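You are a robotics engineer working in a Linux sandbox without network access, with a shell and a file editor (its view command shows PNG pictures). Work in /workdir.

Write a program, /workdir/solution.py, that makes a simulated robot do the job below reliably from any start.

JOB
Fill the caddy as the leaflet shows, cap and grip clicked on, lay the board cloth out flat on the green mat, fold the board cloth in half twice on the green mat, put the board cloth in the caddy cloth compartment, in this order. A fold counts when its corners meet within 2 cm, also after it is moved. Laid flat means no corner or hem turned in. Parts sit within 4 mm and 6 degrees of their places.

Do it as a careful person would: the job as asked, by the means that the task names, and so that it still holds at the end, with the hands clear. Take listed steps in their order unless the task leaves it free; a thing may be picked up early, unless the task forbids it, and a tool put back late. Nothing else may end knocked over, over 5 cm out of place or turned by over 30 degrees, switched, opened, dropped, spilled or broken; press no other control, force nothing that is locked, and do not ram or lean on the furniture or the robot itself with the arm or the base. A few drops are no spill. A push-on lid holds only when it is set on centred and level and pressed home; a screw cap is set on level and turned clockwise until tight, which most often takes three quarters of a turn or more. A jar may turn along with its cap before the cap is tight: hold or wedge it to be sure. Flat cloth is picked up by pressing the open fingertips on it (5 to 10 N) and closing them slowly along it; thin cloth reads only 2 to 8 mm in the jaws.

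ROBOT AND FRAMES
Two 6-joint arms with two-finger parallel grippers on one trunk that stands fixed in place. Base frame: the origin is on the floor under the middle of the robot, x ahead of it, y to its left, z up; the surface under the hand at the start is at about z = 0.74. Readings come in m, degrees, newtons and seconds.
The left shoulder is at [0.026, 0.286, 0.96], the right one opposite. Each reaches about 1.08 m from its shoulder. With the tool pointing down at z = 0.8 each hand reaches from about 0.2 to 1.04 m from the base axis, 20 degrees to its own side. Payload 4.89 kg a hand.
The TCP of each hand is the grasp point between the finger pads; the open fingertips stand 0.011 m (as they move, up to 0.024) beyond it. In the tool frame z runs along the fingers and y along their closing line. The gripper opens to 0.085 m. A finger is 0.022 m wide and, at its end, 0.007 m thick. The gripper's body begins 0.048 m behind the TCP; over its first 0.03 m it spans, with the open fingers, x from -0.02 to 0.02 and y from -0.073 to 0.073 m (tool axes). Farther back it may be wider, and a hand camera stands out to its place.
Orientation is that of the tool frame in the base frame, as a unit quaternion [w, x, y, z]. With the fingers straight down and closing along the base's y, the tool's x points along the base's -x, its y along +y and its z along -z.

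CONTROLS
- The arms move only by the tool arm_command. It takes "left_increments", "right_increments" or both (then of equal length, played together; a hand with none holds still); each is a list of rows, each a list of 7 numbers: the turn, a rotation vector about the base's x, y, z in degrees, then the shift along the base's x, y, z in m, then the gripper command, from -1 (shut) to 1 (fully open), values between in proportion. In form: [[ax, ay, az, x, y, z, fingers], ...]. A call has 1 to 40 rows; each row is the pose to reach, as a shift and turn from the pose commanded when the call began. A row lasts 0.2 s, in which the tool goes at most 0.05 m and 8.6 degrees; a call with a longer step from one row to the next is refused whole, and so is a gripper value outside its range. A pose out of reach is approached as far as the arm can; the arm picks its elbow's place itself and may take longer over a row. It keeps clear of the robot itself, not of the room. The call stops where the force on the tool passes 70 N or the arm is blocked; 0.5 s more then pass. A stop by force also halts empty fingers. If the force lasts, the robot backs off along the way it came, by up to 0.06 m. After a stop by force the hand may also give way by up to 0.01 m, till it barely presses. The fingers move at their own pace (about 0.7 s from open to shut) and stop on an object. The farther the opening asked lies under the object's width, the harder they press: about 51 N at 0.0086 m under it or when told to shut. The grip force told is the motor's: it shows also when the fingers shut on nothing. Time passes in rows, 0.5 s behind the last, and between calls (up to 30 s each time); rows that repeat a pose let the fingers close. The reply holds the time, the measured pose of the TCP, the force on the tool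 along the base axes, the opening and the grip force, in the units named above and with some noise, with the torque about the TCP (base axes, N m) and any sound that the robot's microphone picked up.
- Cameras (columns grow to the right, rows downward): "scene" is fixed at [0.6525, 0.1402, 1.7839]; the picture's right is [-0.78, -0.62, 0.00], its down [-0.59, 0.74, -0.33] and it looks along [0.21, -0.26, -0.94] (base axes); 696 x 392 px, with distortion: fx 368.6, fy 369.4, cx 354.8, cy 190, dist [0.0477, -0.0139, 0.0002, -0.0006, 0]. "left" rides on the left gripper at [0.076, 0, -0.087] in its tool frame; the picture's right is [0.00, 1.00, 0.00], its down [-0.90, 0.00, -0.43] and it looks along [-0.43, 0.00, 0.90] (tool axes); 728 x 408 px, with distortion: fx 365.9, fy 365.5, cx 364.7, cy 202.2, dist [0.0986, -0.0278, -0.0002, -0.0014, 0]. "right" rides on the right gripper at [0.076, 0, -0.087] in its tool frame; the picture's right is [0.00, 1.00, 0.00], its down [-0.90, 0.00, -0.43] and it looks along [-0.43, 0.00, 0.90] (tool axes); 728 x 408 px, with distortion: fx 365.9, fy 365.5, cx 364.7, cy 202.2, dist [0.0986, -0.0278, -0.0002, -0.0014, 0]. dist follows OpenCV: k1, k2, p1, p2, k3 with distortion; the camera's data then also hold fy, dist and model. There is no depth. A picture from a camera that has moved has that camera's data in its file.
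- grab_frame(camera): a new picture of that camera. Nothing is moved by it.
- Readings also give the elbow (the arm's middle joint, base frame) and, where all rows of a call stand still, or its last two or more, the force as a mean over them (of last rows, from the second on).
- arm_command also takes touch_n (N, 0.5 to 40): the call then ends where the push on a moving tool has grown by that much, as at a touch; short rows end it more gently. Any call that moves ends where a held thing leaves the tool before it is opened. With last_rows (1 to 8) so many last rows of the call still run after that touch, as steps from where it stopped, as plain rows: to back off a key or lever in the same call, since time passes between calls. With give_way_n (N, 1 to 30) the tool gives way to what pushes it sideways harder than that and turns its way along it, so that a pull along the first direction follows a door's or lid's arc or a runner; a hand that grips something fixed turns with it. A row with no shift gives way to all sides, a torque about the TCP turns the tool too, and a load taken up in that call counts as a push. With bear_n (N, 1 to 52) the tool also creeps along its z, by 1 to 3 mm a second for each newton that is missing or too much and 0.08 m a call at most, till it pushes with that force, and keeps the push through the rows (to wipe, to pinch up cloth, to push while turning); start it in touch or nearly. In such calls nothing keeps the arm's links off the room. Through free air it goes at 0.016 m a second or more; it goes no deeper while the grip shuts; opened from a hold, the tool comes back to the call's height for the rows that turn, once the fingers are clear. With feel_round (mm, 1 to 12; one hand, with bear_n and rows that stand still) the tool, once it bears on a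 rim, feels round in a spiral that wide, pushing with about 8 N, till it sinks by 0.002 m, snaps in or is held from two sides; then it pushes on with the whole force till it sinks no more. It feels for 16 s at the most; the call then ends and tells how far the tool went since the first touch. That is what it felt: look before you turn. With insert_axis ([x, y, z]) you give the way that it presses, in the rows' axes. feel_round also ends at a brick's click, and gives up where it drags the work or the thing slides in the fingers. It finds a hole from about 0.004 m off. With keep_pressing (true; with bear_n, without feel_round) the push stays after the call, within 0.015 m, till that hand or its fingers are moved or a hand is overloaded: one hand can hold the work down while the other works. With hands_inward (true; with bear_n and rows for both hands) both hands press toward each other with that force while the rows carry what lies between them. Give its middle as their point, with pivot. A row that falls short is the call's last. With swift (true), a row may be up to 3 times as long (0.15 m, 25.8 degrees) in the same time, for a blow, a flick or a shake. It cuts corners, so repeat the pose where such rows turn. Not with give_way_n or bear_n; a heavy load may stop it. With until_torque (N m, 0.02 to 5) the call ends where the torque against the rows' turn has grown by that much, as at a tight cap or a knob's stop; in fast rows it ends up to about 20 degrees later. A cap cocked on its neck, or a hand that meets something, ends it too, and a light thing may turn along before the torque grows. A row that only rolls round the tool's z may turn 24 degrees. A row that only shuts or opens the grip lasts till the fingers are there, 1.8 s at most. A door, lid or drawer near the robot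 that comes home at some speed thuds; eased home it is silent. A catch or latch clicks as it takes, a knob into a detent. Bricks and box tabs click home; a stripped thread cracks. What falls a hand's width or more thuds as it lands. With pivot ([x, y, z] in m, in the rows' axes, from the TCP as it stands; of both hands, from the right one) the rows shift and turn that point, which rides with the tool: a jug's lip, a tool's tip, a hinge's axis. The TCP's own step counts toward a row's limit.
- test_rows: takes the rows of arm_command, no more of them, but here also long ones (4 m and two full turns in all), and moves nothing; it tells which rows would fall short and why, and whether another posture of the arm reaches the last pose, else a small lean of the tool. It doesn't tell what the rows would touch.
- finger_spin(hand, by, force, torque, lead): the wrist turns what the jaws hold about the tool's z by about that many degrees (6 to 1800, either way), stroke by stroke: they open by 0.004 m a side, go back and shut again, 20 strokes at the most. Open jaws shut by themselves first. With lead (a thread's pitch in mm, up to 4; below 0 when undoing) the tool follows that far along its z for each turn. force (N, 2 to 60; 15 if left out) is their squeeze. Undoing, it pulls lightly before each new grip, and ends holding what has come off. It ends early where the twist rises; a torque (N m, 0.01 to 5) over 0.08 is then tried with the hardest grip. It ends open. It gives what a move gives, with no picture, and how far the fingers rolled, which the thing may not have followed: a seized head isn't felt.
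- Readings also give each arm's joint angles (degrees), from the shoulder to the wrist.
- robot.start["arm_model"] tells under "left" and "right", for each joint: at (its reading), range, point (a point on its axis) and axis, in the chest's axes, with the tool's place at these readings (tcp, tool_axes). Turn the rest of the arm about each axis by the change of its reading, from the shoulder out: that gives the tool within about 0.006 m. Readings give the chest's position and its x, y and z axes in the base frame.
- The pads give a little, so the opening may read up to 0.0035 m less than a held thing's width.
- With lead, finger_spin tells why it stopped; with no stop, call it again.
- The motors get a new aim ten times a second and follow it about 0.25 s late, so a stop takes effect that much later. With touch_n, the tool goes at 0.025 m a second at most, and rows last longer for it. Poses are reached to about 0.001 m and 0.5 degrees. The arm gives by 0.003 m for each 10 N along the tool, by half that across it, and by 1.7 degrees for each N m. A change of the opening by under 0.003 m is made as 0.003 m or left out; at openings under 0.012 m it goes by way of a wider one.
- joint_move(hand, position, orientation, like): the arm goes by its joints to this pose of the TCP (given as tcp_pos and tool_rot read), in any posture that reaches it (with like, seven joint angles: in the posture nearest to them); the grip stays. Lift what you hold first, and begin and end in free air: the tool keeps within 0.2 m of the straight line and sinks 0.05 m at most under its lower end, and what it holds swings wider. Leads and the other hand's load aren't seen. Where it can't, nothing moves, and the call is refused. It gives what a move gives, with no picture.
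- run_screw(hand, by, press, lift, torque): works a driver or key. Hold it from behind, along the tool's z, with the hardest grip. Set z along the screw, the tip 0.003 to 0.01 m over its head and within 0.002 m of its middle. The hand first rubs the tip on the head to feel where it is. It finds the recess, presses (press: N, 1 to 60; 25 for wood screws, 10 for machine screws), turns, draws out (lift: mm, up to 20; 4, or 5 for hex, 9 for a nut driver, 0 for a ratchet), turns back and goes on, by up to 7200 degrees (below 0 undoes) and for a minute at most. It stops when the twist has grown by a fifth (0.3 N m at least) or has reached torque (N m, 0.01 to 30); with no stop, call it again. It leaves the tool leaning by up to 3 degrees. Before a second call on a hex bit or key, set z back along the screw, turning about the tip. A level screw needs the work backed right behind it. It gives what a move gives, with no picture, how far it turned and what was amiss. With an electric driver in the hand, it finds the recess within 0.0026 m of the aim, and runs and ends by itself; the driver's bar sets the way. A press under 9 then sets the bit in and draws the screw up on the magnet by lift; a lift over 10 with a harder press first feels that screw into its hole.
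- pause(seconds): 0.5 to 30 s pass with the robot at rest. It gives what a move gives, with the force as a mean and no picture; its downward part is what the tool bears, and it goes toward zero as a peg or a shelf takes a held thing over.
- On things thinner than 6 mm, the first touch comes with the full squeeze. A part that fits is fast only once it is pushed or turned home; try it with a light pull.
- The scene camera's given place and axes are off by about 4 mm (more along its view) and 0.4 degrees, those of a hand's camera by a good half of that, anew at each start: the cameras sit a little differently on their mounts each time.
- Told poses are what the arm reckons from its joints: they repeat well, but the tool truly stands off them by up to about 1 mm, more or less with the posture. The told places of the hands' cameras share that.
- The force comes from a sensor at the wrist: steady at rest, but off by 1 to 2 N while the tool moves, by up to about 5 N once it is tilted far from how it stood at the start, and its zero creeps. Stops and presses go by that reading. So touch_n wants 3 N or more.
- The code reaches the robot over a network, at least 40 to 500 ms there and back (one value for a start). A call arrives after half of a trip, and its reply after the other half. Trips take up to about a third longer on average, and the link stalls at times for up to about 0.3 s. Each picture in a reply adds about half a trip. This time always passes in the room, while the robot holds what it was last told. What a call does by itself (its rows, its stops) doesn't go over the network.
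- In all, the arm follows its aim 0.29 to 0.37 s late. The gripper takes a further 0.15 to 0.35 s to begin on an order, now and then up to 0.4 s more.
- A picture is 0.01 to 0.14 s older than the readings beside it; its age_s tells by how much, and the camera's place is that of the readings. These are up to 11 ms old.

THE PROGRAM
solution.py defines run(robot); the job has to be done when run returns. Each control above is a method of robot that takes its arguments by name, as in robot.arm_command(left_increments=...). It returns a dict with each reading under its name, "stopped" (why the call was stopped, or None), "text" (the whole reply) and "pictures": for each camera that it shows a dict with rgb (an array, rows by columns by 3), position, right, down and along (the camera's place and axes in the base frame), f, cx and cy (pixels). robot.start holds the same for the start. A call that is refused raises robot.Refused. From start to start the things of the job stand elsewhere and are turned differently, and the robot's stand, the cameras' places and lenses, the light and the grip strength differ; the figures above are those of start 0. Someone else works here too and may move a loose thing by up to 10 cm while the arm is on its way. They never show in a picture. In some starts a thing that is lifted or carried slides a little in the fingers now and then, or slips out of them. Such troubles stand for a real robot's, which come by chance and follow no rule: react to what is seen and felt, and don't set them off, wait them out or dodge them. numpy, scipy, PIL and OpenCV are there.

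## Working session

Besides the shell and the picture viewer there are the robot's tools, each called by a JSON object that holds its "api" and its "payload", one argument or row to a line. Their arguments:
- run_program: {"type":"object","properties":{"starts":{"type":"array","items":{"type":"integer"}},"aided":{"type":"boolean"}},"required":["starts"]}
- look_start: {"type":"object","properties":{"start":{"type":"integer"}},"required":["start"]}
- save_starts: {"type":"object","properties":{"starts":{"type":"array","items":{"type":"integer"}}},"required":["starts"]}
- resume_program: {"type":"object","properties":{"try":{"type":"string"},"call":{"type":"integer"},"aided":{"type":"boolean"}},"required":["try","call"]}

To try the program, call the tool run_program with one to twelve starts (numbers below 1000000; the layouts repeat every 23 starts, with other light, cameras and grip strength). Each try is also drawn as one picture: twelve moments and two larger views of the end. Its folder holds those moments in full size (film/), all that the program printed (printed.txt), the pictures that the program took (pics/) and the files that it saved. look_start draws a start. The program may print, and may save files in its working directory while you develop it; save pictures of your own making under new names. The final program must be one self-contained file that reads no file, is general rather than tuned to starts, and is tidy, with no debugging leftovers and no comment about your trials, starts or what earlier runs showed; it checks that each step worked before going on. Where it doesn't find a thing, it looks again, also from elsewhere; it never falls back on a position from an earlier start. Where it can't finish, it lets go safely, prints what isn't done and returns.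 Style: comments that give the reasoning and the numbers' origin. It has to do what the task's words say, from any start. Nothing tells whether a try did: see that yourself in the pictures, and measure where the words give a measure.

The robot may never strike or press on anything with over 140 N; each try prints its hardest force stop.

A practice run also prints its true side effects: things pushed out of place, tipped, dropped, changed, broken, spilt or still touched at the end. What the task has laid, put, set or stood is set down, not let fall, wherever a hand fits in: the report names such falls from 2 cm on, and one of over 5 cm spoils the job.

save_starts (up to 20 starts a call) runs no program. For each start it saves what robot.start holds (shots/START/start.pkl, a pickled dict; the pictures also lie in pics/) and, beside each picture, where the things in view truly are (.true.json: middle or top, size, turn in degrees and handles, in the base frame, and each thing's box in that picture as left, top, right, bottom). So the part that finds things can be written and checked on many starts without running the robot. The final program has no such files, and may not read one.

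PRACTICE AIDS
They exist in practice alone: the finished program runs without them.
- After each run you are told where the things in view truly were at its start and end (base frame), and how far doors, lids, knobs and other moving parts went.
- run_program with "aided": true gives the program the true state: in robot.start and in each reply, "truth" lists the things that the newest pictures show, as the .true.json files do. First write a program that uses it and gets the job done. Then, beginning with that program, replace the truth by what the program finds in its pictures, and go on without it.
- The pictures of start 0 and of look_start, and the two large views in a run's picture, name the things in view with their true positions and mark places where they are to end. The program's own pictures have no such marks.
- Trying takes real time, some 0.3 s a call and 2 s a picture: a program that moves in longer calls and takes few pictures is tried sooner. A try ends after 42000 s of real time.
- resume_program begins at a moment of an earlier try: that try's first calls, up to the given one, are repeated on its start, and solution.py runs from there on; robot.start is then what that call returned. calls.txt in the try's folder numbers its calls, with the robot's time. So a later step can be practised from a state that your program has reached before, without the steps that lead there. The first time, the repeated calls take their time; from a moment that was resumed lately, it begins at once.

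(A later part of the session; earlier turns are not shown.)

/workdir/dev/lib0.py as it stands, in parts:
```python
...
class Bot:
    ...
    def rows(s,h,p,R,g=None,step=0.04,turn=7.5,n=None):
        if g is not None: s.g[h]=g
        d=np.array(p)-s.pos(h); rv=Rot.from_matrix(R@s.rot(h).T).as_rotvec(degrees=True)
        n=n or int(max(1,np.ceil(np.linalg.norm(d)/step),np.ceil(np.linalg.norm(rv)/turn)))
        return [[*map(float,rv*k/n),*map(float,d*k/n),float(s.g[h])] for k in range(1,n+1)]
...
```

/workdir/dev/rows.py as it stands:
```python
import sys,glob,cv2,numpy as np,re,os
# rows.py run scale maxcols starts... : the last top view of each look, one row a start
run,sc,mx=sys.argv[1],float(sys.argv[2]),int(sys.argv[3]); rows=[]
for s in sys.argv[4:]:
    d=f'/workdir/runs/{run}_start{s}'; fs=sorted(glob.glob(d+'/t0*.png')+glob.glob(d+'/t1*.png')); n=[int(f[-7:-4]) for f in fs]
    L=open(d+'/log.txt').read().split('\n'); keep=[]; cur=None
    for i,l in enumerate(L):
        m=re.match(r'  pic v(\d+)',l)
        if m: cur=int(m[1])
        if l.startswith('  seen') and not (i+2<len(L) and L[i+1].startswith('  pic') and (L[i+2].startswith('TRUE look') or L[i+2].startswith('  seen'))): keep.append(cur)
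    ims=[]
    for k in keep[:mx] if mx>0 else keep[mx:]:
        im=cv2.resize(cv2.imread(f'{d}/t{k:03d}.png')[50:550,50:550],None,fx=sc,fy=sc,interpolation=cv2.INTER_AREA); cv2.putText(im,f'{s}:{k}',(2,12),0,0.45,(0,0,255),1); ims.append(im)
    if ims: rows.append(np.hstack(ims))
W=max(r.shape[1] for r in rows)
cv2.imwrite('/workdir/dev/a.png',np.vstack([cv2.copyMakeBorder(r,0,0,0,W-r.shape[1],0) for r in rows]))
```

{"api": "run_program", "payload": {
  "starts": [0,1,3,4,9,15],
  "aided": true
}}

```text
start 0: the program ran to its end; ended at 1879 s after 617 calls; force stops 0; side effects: none; picture: runs/076_start0/film.png
truly, at the start (base frame, m): kit caddy middle [0.789, -0.145, 0.76], turned -145.0 degrees; kit pen middle [0.945, -0.478, 0.812], turned -90.0 degrees; kit pen middle [0.945, -0.386, 0.812], turned -90.0 degrees; kit pen middle [0.945, -0.524, 0.812], turned -90.0 degrees; kit pen middle [0.945, -0.432, 0.812], turned -90.0 degrees; cleaner bottle middle [0.655, -0.416, 0.798], turned 12.0 degrees; eraser pad middle [1.045, -0.431, 0.751], turned 72.0 degrees; spray cap middle [0.698, -0.48, 0.755], turned 83.0 degrees; eraser grip middle [0.811, -0.456, 0.751], turned -10.0 degrees; board cloth middle [0.79, 0.314, 0.761], its own corners [[0.676, 0.291, 0.743], [0.779, 0.32, 0.741], [0.885, 0.412, 0.741], [0.739, 0.26, 0.794]], 20% lying open; green mat top [0.835, 0.058, 0.742], turned -90.0 degrees; caddy cloth compartment top [0.759, -0.103, 0.746], turned -145.0 degrees
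truly, at the end (base frame, m): kit caddy middle [0.752, -0.3, 0.758], turned -90.0 degrees; kit pen middle [0.945, -0.478, 0.812], turned -90.0 degrees; kit pen middle [0.945, -0.386, 0.812], turned -90.0 degrees; kit pen middle [0.945, -0.524, 0.812], turned -90.0 degrees; kit pen middle [0.945, -0.432, 0.812], turned -90.0 degrees; cleaner bottle middle [0.812, -0.432, 0.76], turned -86.0 degrees; eraser pad middle [1.045, -0.431, 0.751], turned 72.0 degrees; spray cap middle [0.698, -0.48, 0.755], turned 83.0 degrees; eraser grip middle [0.868, -0.525, 0.751], turned 17.0 degrees; board cloth middle [0.699, -0.294, 0.75], its own corners [[0.767, -0.219, 0.745], [0.764, -0.217, 0.745], [0.749, -0.217, 0.745], [0.762, -0.222, 0.754]], 26% lying open; green mat top [0.835, 0.058, 0.742], turned -90.0 degrees; caddy cloth compartment top [0.7, -0.3, 0.744], turned -90.0 degrees
FLAT 387
FOLD1 [0.004 0.006]
FOLD2 [0.034] 494 area 0.0223
EDGE [0.036] [[0.559, -0.166], [0.558, -0.017]]
STOWED [0.043] 580 area 0.0235
SPOILT
FLAT 1663
FOLD1 [0.004 0.009]
FOLD2 [0.011] 1770 area 0.0223
EDGE [0.012] [[0.565, -0.169], [0.559, -0.024]]
STOWED [0.018] 1874 area 0.0221
DONE

start 1: the program crashed; ended at 103 s after 40 calls; force stops 0; side effects: care cloth is still touched; picture: runs/076_start1/film.png
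truly, at the start (base frame, m): kit caddy middle [0.814, -0.057, 0.76], turned -106.0 degrees; kit pen middle [0.945, -0.428, 0.812], turned -90.0 degrees; kit pen middle [0.945, -0.336, 0.812], turned -90.0 degrees; kit pen middle [0.945, -0.474, 0.812], turned -90.0 degrees; kit pen middle [0.945, -0.382, 0.812], turned -90.0 degrees; cleaner bottle middle [0.83, -0.413, 0.798], turned 84.0 degrees; eraser pad middle [0.701, -0.431, 0.751], turned -91.0 degrees; spray cap middle [0.903, -0.46, 0.755], turned 94.0 degrees; eraser grip middle [1.088, -0.351, 0.751], turned 43.0 degrees; board cloth middle [0.807, 0.395, 0.761], its own corners [[0.713, 0.338, 0.741], [0.814, 0.37, 0.741], [0.873, 0.502, 0.741], [0.808, 0.344, 0.751]], 20% lying open; green mat top [0.835, 0.108, 0.742], turned -90.0 degrees; caddy cloth compartment top [0.764, -0.043, 0.746], turned -106.0 degrees
truly, at the end (base frame, m): kit caddy middle [0.755, -0.29, 0.758], turned -90.0 degrees; kit pen middle [0.945, -0.428, 0.812], turned -90.0 degrees; kit pen middle [0.945, -0.336, 0.812], turned -90.0 degrees; kit pen middle [0.945, -0.474, 0.812], turned -90.0 degrees; kit pen middle [0.945, -0.382, 0.812], turned -90.0 degrees; cleaner bottle middle [0.83, -0.414, 0.798], turned 83.0 degrees; eraser pad middle [0.717, -0.468, 0.751], turned -93.0 degrees; spray cap middle [0.903, -0.46, 0.755], turned 94.0 degrees; eraser grip middle [1.088, -0.351, 0.751], turned 43.0 degrees; board cloth middle [0.877, 0.167, 0.839], its own corners [[0.742, 0.194, 0.744], [0.893, 0.208, 0.743], [0.934, 0.183, 0.863], [0.963, 0.145, 0.81]], 20% lying open; green mat top [0.835, 0.108, 0.742], turned -90.0 degrees; caddy cloth compartment top [0.703, -0.29, 0.744], turned -90.0 degrees; leaflet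 middle [1.196, -0.015, 0.873], turned -90.0 degrees
ution.py", line 1888, in spread
    target = self.shake_out()
  File "solution.py", line 1772, in shake_out
    return self.trail(hand)
           ~~~~~~~~~~^^^^^^
  File "solution.py", line 1760, in trail
    self.carry({hand: [(at(arms.pos(hand), max(arms.pos(hand)[2], 0.98)), None), alone.poses(*start, 1.18, 35)[hand]]},
    ~~~~~~~~~~^^^^^^^^^^^^^^^^^^^^^^^^^^^^^^^^^^^^^^^^^^^^^^^^^^^^^^^^^^^^^^^^^^^^^^^^^^^^^^^^^^^^^^^^^^^^^^^^^^^^^^^^^
               step=0.03, hold=5)
               ^^^^^^^^^^^^^^^^^^
  File "solution.py", line 1670, in carry
    raise Spoilt
<run_path>.Spoilt

During handling of the above exception, another exception occurred:

Traceback (most recent call last):
  File "solution.py", line 1897, in settle
    self.lay_down()
    ~~~~~~~~~~~~~^^
  File "solution.py", line 1691, in lay_down
    self.trail(held[0])
    ~~~~~~~~~~^^^^^^^^^
  File "solution.py", line 1760, in trail
    self.carry({hand: [(at(arms.pos(hand), max(arms.pos(hand)[2], 0.98)), None), alone.poses(*start, 1.18, 35)[hand]]},
    ~~~~~~~~~~^^^^^^^^^^^^^^^^^^^^^^^^^^^^^^^^^^^^^^^^^^^^^^^^^^^^^^^^^^^^^^^^^^^^^^^^^^^^^^^^^^^^^^^^^^^^^^^^^^^^^^^^^
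  File "solution.py", line 1670, in carry
    raise Spoilt
<run_path>.Spoilt

During handling of the above exception, another exception occurred:

Traceback (most recent call last):
  File "solution.py", line 2048, in run
    Cloth(arms, eyes, kit).put_away()
    ~~~~~~~~~~~~~~~~~~~~~~~~~~~~~~~^^
  File "solution.py", line 2025, in put_away
    self.spread()
    ~~~~~~~~~~~^^
  File "solution.py", line 1891, in spread
    self.settle()
    ~~~~~~~~~~~^^
  File "solution.py", line 1899, in settle
    self.lay_down()
    ~~~~~~~~~~~~~^^
  File "solution.py", line 1691, in lay_down
    self.trail(held[0])
    ~~~~~~~~~~^^^^^^^^^
  File "solution.py", line 1760, in trail
    self.carry({hand: [(at(arms.pos(hand), max(arms.pos(hand)[2], 0.98)), None), alone.poses(*start, 1.18, 35)[hand]]},
    ~~~~~~~~~~^^^^^^^^^^^^^^^^^^^^^^^^^^^^^^^^^^^^^^^^^^^^^^^^^^^^^^^^^^^^^^^^^^^^^^^^^^^^^^^^^^^^^^^^^^^^^^^^^^^^^^^^^
  File "solution.py", line 1670, in carry
    raise Spoilt
<run_path>.Spoilt

start 3: the program ran to its end; ended at 1029 s after 373 calls; force stops 0; side effects: none; picture: runs/076_start3/film.png
truly, at the start (base frame, m): kit caddy middle [0.765, -0.004, 0.76], turned -161.0 degrees; kit pen middle [0.945, -0.328, 0.812], turned -90.0 degrees; kit pen middle [0.945, -0.236, 0.812], turned -90.0 degrees; kit pen middle [0.945, -0.374, 0.812], turned -90.0 degrees; kit pen middle [0.945, -0.282, 0.812], turned -90.0 degrees; cleaner bottle middle [0.837, -0.258, 0.798], turned -160.0 degrees; eraser pad middle [0.697, -0.271, 0.751], turned -45.0 degrees; spray cap middle [1.033, -0.386, 0.755], turned -31.0 degrees; eraser grip middle [0.875, -0.49, 0.751], turned -152.0 degrees; board cloth middle [0.877, 0.426, 0.759], its own corners [[0.771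, 0.399, 0.741], [0.873, 0.407, 0.741], [0.978, 0.521, 0.741], [0.863, 0.364, 0.743]], 26% lying open; green mat top [0.835, 0.208, 0.742], turned -90.0 degrees; caddy cloth compartment top [0.748, 0.046, 0.746], turned -161.0 degrees
truly, at the end (base frame, m): kit caddy middle [0.753, -0.186, 0.758], turned -90.0 degrees; kit pen middle [0.945, -0.328, 0.812], turned -90.0 degrees; kit pen middle [0.945, -0.236, 0.812], turned -90.0 degrees; kit pen middle [0.945, -0.374, 0.812], turned -90.0 degrees; kit pen middle [0.945, -0.282, 0.812], turned -90.0 degrees; cleaner bottle middle [0.881, -0.311, 0.798], turned 163.0 degrees; eraser pad middle [0.684, -0.358, 0.751], turned -18.0 degrees; spray cap middle [1.033, -0.386, 0.755], turned -31.0 degrees; eraser grip middle [0.875, -0.49, 0.751], turned -152.0 degrees; board cloth middle [0.687, -0.182, 0.749], its own corners [[0.75, -0.109, 0.748], [0.76, -0.112, 0.747], [0.761, -0.114, 0.748], [0.755, -0.128, 0.749]], 26% lying open; green mat top [0.835, 0.208, 0.742], turned -90.0 degrees; caddy cloth compartment top [0.701, -0.186, 0.744], turned -90.0 degrees
FLAT 220
FOLD1 [0.004 0.02 ]
FOLD2 [0.027] 329 area 0.0221
EDGE [0.03] [[0.557, -0.057], [0.562, 0.092]]
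STOWED [0.029] 432 area 0.0227
FLAT 624
FOLD1 [0.001 0.004]
SPOILT
FLAT 854
FOLD1 [0.001 0.006]
FOLD2 [0.018] 951 area 0.0228
EDGE [0.019] [[0.553, -0.066], [0.552, 0.081]]
STOWED [0.02] 1025 area 0.0222
DONE

start 4: the program ran to its end; ended at 1019 s after 373 calls; force stops 0; side effects: none; picture: runs/076_start4/film.png
truly, at the start (base frame, m): kit caddy middle [0.798, -0.118, 0.759], turned -111.0 degrees; kit pen middle [0.945, -0.428, 0.812], turned -90.0 degrees; kit pen middle [0.945, -0.336, 0.812], turned -90.0 degrees; kit pen middle [0.945, -0.474, 0.812], turned -90.0 degrees; kit pen middle [0.945, -0.382, 0.812], turned -90.0 degrees; cleaner bottle middle [0.866, -0.329, 0.798], turned -16.0 degrees; eraser pad middle [0.85, -0.508, 0.751], turned -65.0 degrees; spray cap middle [1.013, -0.329, 0.755], turned 27.0 degrees; eraser grip middle [0.757, -0.37, 0.751], turned -161.0 degrees; board cloth middle [0.825, 0.334, 0.761], its own corners [[0.769, 0.238, 0.744], [0.814, 0.323, 0.741], [0.835, 0.477, 0.741], [0.817, 0.282, 0.787]], 20% lying open; green mat top [0.835, 0.108, 0.742], turned -90.0 degrees; caddy cloth compartment top [0.75, -0.1, 0.746], turned -111.0 degrees
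truly, at the end (base frame, m): kit caddy middle [0.757, -0.297, 0.758], turned -90.0 degrees; kit pen middle [0.945, -0.428, 0.812], turned -90.0 degrees; kit pen middle [0.945, -0.336, 0.812], turned -90.0 degrees; kit pen middle [0.945, -0.474, 0.812], turned -90.0 degrees; kit pen middle [0.945, -0.382, 0.812], turned -90.0 degrees; cleaner bottle middle [0.906, -0.421, 0.798], turned 142.0 degrees; eraser pad middle [0.85, -0.508, 0.751], turned -65.0 degrees; spray cap middle [1.013, -0.329, 0.755], turned 27.0 degrees; eraser grip middle [0.743, -0.432, 0.751], turned 175.0 degrees; board cloth middle [0.69, -0.286, 0.75], its own corners [[0.757, -0.21, 0.747], [0.744, -0.228, 0.747], [0.755, -0.219, 0.745], [0.737, -0.209, 0.755]], 26% lying open; green mat top [0.835, 0.108, 0.742], turned -90.0 degrees; caddy cloth compartment top [0.705, -0.297, 0.744], turned -90.0 degrees
FLAT 809
FOLD1 [0.014 0.038]
FOLD2 [0.029] 908 area 0.0223
EDGE [0.024] [[0.557, -0.161], [0.55, -0.019]]
STOWED [0.023] 1014 area 0.0212
DONE

start 9: the program ran to its end; ended at 1225 s after 386 calls; force stops 0; side effects: none; picture: runs/076_start9/film.png
truly, at the start (base frame, m): kit caddy middle [0.881, -0.304, 0.758], turned -89.0 degrees; kit pen middle [0.945, -0.528, 0.812], turned -90.0 degrees; kit pen middle [0.945, -0.436, 0.812], turned -90.0 degrees; kit pen middle [0.945, -0.574, 0.812], turned -90.0 degrees; kit pen middle [0.945, -0.482, 0.812], turned -90.0 degrees; cleaner bottle middle [0.956, -0.623, 0.798], turned 35.0 degrees; eraser pad middle [0.653, -0.49, 0.751], turned -156.0 degrees; spray cap middle [1.027, -0.49, 0.755], turned 69.0 degrees; eraser grip middle [0.789, -0.506, 0.751], turned -138.0 degrees; board cloth middle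 [0.882, 0.263, 0.758], its own corners [[0.772, 0.229, 0.742], [0.879, 0.228, 0.741], [0.927, 0.386, 0.745], [0.921, 0.161, 0.743]], 30% lying open; green mat top [0.835, 0.008, 0.742], turned -90.0 degrees; caddy cloth compartment top [0.829, -0.305, 0.744], turned -89.0 degrees
truly, at the end (base frame, m): kit caddy middle [0.754, -0.301, 0.758], turned -90.0 degrees; kit pen middle [0.945, -0.528, 0.812], turned -90.0 degrees; kit pen middle [0.945, -0.436, 0.812], turned -90.0 degrees; kit pen middle [0.945, -0.574, 0.812], turned -90.0 degrees; kit pen middle [0.945, -0.482, 0.812], turned -90.0 degrees; cleaner bottle middle [0.956, -0.623, 0.798], turned 35.0 degrees; eraser pad middle [0.653, -0.49, 0.751], turned -156.0 degrees; spray cap middle [1.027, -0.49, 0.755], turned 69.0 degrees; eraser grip middle [0.789, -0.506, 0.751], turned -138.0 degrees; board cloth middle [0.691, -0.31, 0.749], its own corners [[0.764, -0.248, 0.75], [0.77, -0.251, 0.748], [0.765, -0.247, 0.76], [0.76, -0.245, 0.748]], 26% lying open; green mat top [0.835, 0.008, 0.742], turned -90.0 degrees; caddy cloth compartment top [0.702, -0.301, 0.744], turned -90.0 degrees
FLAT 245
FOLD1 [0.009 0.012]
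FOLD2 [0.016] 355 area 0.0223
EDGE [0.016] [[0.568, -0.173], [0.552, -0.027]]
STOWED [0.02] 477 area 0.0229
FLAT 990
FOLD1 [0.006 0.009]
FOLD2 [0.019] 1105 area 0.0224
EDGE [0.01] [[0.554, -0.173], [0.564, -0.03]]
STOWED [0.014] 1220 area 0.0228
DONE

start 15: the program ran to its end; ended at 1371 s after 457 calls; force stops 0; side effects: none; picture: runs/076_start15/film.png
truly, at the start (base frame, m): kit caddy middle [0.804, -0.075, 0.76], turned -117.0 degrees; kit pen middle [0.945, -0.428, 0.812], turned -90.0 degrees; kit pen middle [0.945, -0.336, 0.812], turned -90.0 degrees; kit pen middle [0.945, -0.474, 0.812], turned -90.0 degrees; kit pen middle [0.945, -0.382, 0.812], turned -90.0 degrees; cleaner bottle middle [1.066, -0.413, 0.798], turned -94.0 degrees; eraser pad middle [0.724, -0.311, 0.751], turned 73.0 degrees; spray cap middle [0.892, -0.27, 0.755], turned 34.0 degrees; eraser grip middle [0.875, -0.367, 0.751], turned 83.0 degrees; board cloth middle [0.864, 0.303, 0.761], its own corners [[0.786, 0.222, 0.746], [0.854, 0.292, 0.741], [0.876, 0.432, 0.741], [0.848, 0.232, 0.782]], 20% lying open; green mat top [0.835, 0.108, 0.742], turned -90.0 degrees; caddy cloth compartment top [0.758, -0.052, 0.746], turned -117.0 degrees
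truly, at the end (base frame, m): kit caddy middle [0.712, -0.276, 0.758], turned -83.0 degrees; kit pen middle [0.945, -0.428, 0.812], turned -90.0 degrees; kit pen middle [0.945, -0.336, 0.812], turned -90.0 degrees; kit pen middle [0.945, -0.474, 0.812], turned -90.0 degrees; kit pen middle [0.945, -0.382, 0.812], turned -90.0 degrees; cleaner bottle middle [1.066, -0.413, 0.798], turned -94.0 degrees; eraser pad middle [0.729, -0.442, 0.751], turned 45.0 degrees; spray cap middle [0.901, -0.269, 0.755], turned 39.0 degrees; eraser grip middle [0.903, -0.369, 0.751], turned 90.0 degrees; board cloth middle [0.757, 0.107, 0.749], its own corners [[0.843, 0.226, 0.745], [0.835, 0.212, 0.748], [0.827, -0.015, 0.743], [0.819, -0.002, 0.743]], 43% lying open; green mat top [0.835, 0.108, 0.742], turned -90.0 degrees; caddy cloth compartment top [0.66, -0.282, 0.744], turned -83.0 degrees
FLAT 340
FOLD1 [0.005 0.006]
SPOILT
FLAT 1054
FOLD1 [0.014 0.037]
SPOILT
FLAT 1260
FOLD1 [0.006 0.011]
SPOILT
TROUBLE the cloth is not folded and stowed
```

```bash
cd /workdir; for s in 0 1 3 4 9 15; do echo "== $s: $(grep -o "^OPEN OUT\|^SHAKE OUT [a-z]\|^HANG 0...\|^DRAW\|^spoilt\|^FLAT\|^SPOILT\|^STOWED" runs/076_start$s/log.txt | sed 's/ OUT//; s/HANG 0./H/; s/SHAKE /S/' | tr '\n' ' ')"; done; cat runs/076_start*/log.txt | grep "^   !" | sed 's/^   ! [0-9.]* //; s/row [0-9]*//g; s/short by.*//; s/approached as far as the arm can//' | cut -c1-110 | sort | uniq -c | sort -rn | head; grep -h -B0 "TRUE FOLD2\|TRUE pressed" runs/076_start*/log.txt | sed 's/ open.*pairs/ /; s/TRUE //; s/0\.//g; s/, / /g'; tail -8 runs/076_start1/log.txt | cut -c1-200
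```

```text
== 0: OPEN Sl Sl H19 H19 H23 DRAW FLAT STOWED SPOILT Sr Sl OPEN Sl Sl H20 spoilt Sl H18 H23 H21 H17 H24 DRAW H24 DRAW H25 DRAW H24 DRAW H25 DRAW H24 DRAW FLAT STOWED 
== 1: OPEN Sl spoilt 
== 3: OPEN H25 H22 DRAW FLAT STOWED Sl H20 H22 DRAW FLAT SPOILT H19 H24 DRAW FLAT STOWED 
== 4: OPEN H21 Sl H31 H18 spoilt H23 spoilt Sl Sl Sl Sl H22 H33 H22 H23 DRAW FLAT STOWED 
== 9: OPEN H24 H25 DRAW FLAT STOWED Sr OPEN Sl Sl Sl Sl Sl H21 H22 H23 DRAW FLAT STOWED 
== 15: OPEN Sl Sl H20 DRAW FLAT SPOILT Sl H23 H19 H25 H19 H16 H18 H24 DRAW H24 DRAW FLAT SPOILT H25 H25 DRAW FLAT SPOILT 
      4 stopped in  (right hand): the held thing left the tool; the commanded pose is now the measured one
      4 left hand out of reach, :  (: joint 3 at its end (1 is at the shoulder); 
      3 right hand out of reach, :  (: the arm would meet the other arm; 
      1 right hand out of reach, :  (: the arm can't take that pose from this posture; 
FOLD2 494 [[838 091 746] [831 097 746] [86 082 743] [857 075 745]]  [8 9 24 25 33 34]
--
FOLD2 1770 [[85 092 744] [85 086 743] [843 086 743] [844 087 752]]  [6 7 9 9 11 11]
--
pressed 1782 [[85 093 745] [85 086 743] [843 086 743] [844 087 751]]  [7 7 8 10 10 10]
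--
pressed 1793 [[851 093 744] [85 086 743] [843 086 743] [845 087 751]]  [7 7 8 9 11 11]
--
FOLD2 329 [[844 194 745] [847 199 743] [845 185 743] [842 188 767]]  [6 9 14 23 24 27]
--
pressed 341 [[844 195 745] [847 199 743] [845 185 743] [843 189 764]]  [5 10 14 20 21 24]
--
pressed 351 [[844 195 745] [847 199 743] [845 185 743] [844 189 764]]  [5 10 14 20 21 23]
--
FOLD2 951 [[841 188 743] [848 19 744] [845 205 744] [848 187 747]]  [4 7 8 15 17 18]
--
FOLD2 908 [[847 106 744] [831 082 745] [844 087 743] [833 102 753]]  [14 17 19 21 22 29]
--
pressed 920 [[847 106 744] [831 082 744] [844 087 743] [832 103 752]]  [14 17 19 22 22 29]
--
pressed 929 [[847 106 744] [831 082 744] [844 087 743] [832 103 751]]  [14 17 19 22 22 29]
--
FOLD2 355 [[843 084 743] [847 084 744] [849 089 745] [846 086 759]]  [4 5 8 15 15 16]
--
pressed 369 [[843 084 743] [847 084 744] [849 089 745] [845 087 757]]  [4 5 8 13 13 14]
--
pressed 380 [[843 084 743] [847 084 744] [849 089 745] [845 087 757]]  [4 5 8 13 13 14]
--
FOLD2 1105 [[847 078 759] [851 086 758] [847 083 765] [833 083 754]]  [8 9 9 16 18 19]
--
pressed 1118 [[847 083 745] [85 089 744] [847 087 754] [843 086 744]]  [5 7 8 10 11 11]
--
pressed 1130 [[847 084 745] [85 089 744] [846 087 753] [843 086 744]]  [5 6 8 9 10 10]
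SHAKE OUT left
   ! 101.5000 left hand out of reach, approached as far as the arm can: row 5 (row 5: joint 3 at its end (1 is at the shoulder); short by 0.01 m and 0.0 degrees)
LOST [0.0028] None
spoilt
   ! 102.4000 left hand out of reach, approached as far as the arm can: row 1 (row 1: joint 3 at its end (1 is at the shoulder); short by 0.011 m and 0.0 degrees)
LOST [0.0028] None
   ! 103.4000 left hand out of reach, approached as far as the arm can: row 2 (row 2: joint 3 at its end (1 is at the shoulder); short by 0.016 m and 0.0 degrees)
LOST [0.0028] None
```

```bash
cd /workdir; python3 dev/rows.py 076 0.2 20 0 4 15; cp dev/a.png dev/b.png; python3 - <<'E'
import subprocess,cv2,numpy as np
subprocess.run('python3 dev/rows.py 076 0.2 -20 0 9 15 3',shell=True)
a,b=cv2.imread('dev/b.png'),cv2.imread('dev/a.png'); W=max(a.shape[1],b.shape[1])
cv2.imwrite('dev/a.png',np.vstack([cv2.copyMakeBorder(r,0,0,0,W-r.shape[1],0) for r in (a,b)]))
E
```

```text
(no output)
```

View /workdir/dev/a.png

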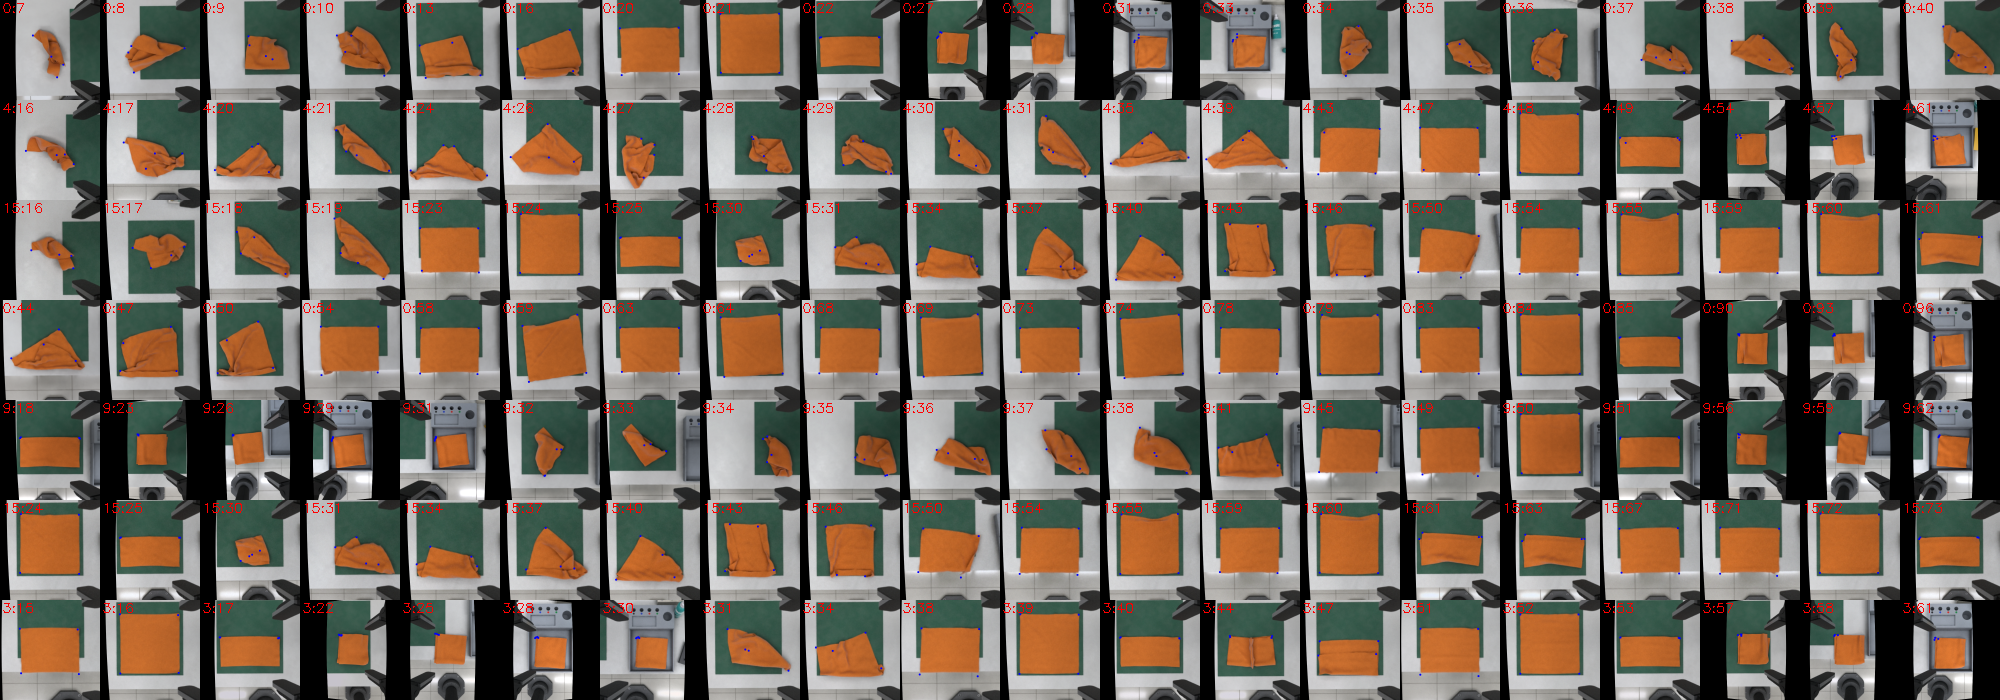

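```bash
cd /workdir; for r in 072_start4 073_start1 074_start8 075_start5 076_start0; do stat -c '%y %n' runs/$r/log.txt | cut -c12-19,36-; done; for s in 0 3 4 9 15; do echo "== $s"; grep -B4 "^FLAT" runs/076_start$s/log.txt | grep "TRUE look" | sed 's/pairs.*//; s/TRUE //; s/0\.//g; s/, / /g' > /tmp/a; grep "TRUE fold1\|TRUE FOLD2\|TRUE edge\|TRUE STOWED\|  strip" runs/076_start$s/log.txt | sed 's/ open.*pairs/ /; s/TRUE //; s/0\.//g; s/, / /g' | cut -c1-120; cat /tmp/a; done
```

```text
12:56:37 runs/072_start4/log.txt
13:43:33 runs/073_start1/log.txt
14:44:06 runs/074_start8/log.txt
15:08:09 runs/075_start5/log.txt
16:27:32 runs/076_start0/log.txt
== 0
fold1 423 [[832 207 744] [834 201 743] [834 -091 743] [834 -088 745]]  [4 6 289 292 295 298]
  strip [8406 0589] 0115
  strip [8406 0589] 0205
FOLD2 494 [[838 091 746] [831 097 746] [86 082 743] [857 075 745]]  [8 9 24 25 33 34]
edge 521 [[692 -016 747] [686 -014 749] [714 -034 743] [71 -041 745]]  [7 8 29 31 35 36]
STOWED 580 [[74 -219 749] [748 -221 75] [777 -241 745] [761 -241 748]]  [8 16 24 30 36 43]
fold1 1698 [[829 -092 743] [834 204 747] [832 208 747] [833 -086 748]]  [4 9 290 294 296 300]
  strip [8388 0581] 0105
  strip [8393 0581] 0310
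FOLD2 1770 [[85 092 744] [85 086 743] [843 086 743] [844 087 752]]  [6 7 9 9 11 11]
edge 1819 [[707 -019 744] [708 -02 743] [698 -014 743] [7 -023 751]]  [2 10 11 12 12 12]
STOWED 1874 [[767 -219 745] [764 -217 745] [749 -217 745] [762 -222 754]]  [4 10 11 15 17 18]
look 387 [[961 205 743] [667 202 75] [666 -09 743] [962 -089 743]] open 1.0000 top 7500 
look 1663 [[662 -092 746] [66 201 743] [957 203 749] [957 -089 746]] open 1.0000 top 7530 
== 3
fold1 259 [[831 061 743] [833 355 743] [834 358 745] [829 066 762]]  [4 20 290 293 294 297]
  strip [8401 2077] 0095
  strip [8406 2077] 0180
FOLD2 329 [[844 194 745] [847 199 743] [845 185 743] [842 188 767]]  [6 9 14 23 24 27]
edge 375 [[706 078 747] [709 086 745] [709 089 743] [703 07 766]]  [4 9 12 21 27 30]
STOWED 432 [[765 -123 749] [762 -116 745] [759 -112 745] [76 -128 769]]  [5 9 13 21 27 29]
fold1 657 [[834 353 746] [832 356 746] [828 059 743] [829 06 743]]  [1 4 293 294 296 297]
  strip [837  2069] 0170
fold1 891 [[833 355 744] [833 354 743] [829 057 743] [831 063 743]]  [1 6 291 292 297 298]
  strip [839  2067] 0160
FOLD2 951 [[841 188 743] [848 19 744] [845 205 744] [848 187 747]]  [4 7 8 15 17 18]
edge 976 [[695 083 745] [7 08 745] [696 083 746] [699 065 747]]  [1 5 6 15 18 19]
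STOWED 1025 [[75 -109 748] [76 -112 747] [761 -114 748] [755 -128 749]]  [2 10 12 15 17 20]
look 220 [[666 063 751] [663 355 743] [959 357 743] [955 066 759]] open 9800 top 7590 
look 624 [[959 355 743] [661 359 743] [662 065 743] [957 063 743]] open 1.0000 top 7490 
look 854 [[958 355 743] [662 355 743] [662 06 743] [958 064 743]] open 9900 top 7490 
== 4
fold1 842 [[821 -041 76] [806 228 745] [832 256 743] [831 -032 765]]  [14 38 262 270 289 298]
  strip [837  1067] 0125
  strip [8365 1067] 0265
FOLD2 908 [[847 106 744] [831 082 745] [844 087 743] [833 102 753]]  [14 17 19 21 22 29]
edge 952 [[695 -001 746] [682 -021 745] [695 -013 743] [677 -004 753]]  [12 15 19 20 22 24]
STOWED 1014 [[757 -21 747] [744 -228 747] [755 -219 745] [737 -209 755]]  [9 14 22 22 22 23]
look 809 [[663 -037 743] [667 255 743] [964 255 743] [96 -032 749]] open 9900 top 7520 
== 9
fold1 281 [[83 157 75] [834 153 743] [828 -142 743] [831 -138 754]]  [9 12 291 295 295 299]
  strip [8385 0083] 0115
  strip [8385 0083] 0190
FOLD2 355 [[843 084 743] [847 084 744] [849 089 745] [846 086 759]]  [4 5 8 15 15 16]
edge 413 [[696 -015 743] [7 -016 744] [701 -016 746] [698 -019 758]]  [2 4 6 13 14 16]
STOWED 477 [[741 -211 745] [75 -213 746] [76 -217 748] [756 -218 757]]  [9 10 11 13 20 20]
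fold1 1031 [[827 157 743] [835 -136 743] [831 -138 747] [833 155 749]]  [6 9 291 293 293 295]
  strip [8366 0103] 0090
  strip [8371 0103] 0290
FOLD2 1105 [[847 078 759] [851 086 758] [847 083 765] [833 083 754]]  [8 9 9 16 18 19]
edge 1162 [[711 -05 747] [714 -047 747] [711 -05 755] [709 -045 746]]  [4 5 5 8 9 10]
STOWED 1220 [[764 -248 75] [77 -251 748] [765 -247 76] [76 -245 748]]  [5 7 10 12 13 14]
look 245 [[963 155 746] [667 157 743] [667 -137 748] [96 -138 749]] open 1.0000 top 7520 
look 990 [[664 149 748] [669 -141 755] [962 -138 744] [959 154 743]] open 1.0000 top 7550 
== 15
fold1 385 [[832 -044 743] [833 252 749] [831 256 752] [832 -039 746]]  [5 6 291 295 296 300]
  strip [8394 1078] 0095
  strip [8399 1078] 0305
fold1 1094 [[825 26 744] [857 244 752] [836 -052 745] [835 -038 743]]  [14 37 283 297 298 312]
fold1 1301 [[825 261 746] [833 255 75] [832 -036 744] [834 -03 744]]  [6 11 285 291 291 297]
  strip [822  1104] 0000
  strip [8175 1103] 0120
  strip [8045 11  ] 0180
look 340 [[661 -039 748] [666 256 743] [96 252 751] [957 -038 743]] open 9900 top 7510 
look 1054 [[667 258 743] [96 251 755] [959 -037 746] [665 -034 745]] open 9600 top 7560 
look 1260 [[666 257 743] [962 254 75] [958 -038 747] [666 -034 754]] open 9900 top 7540 
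```

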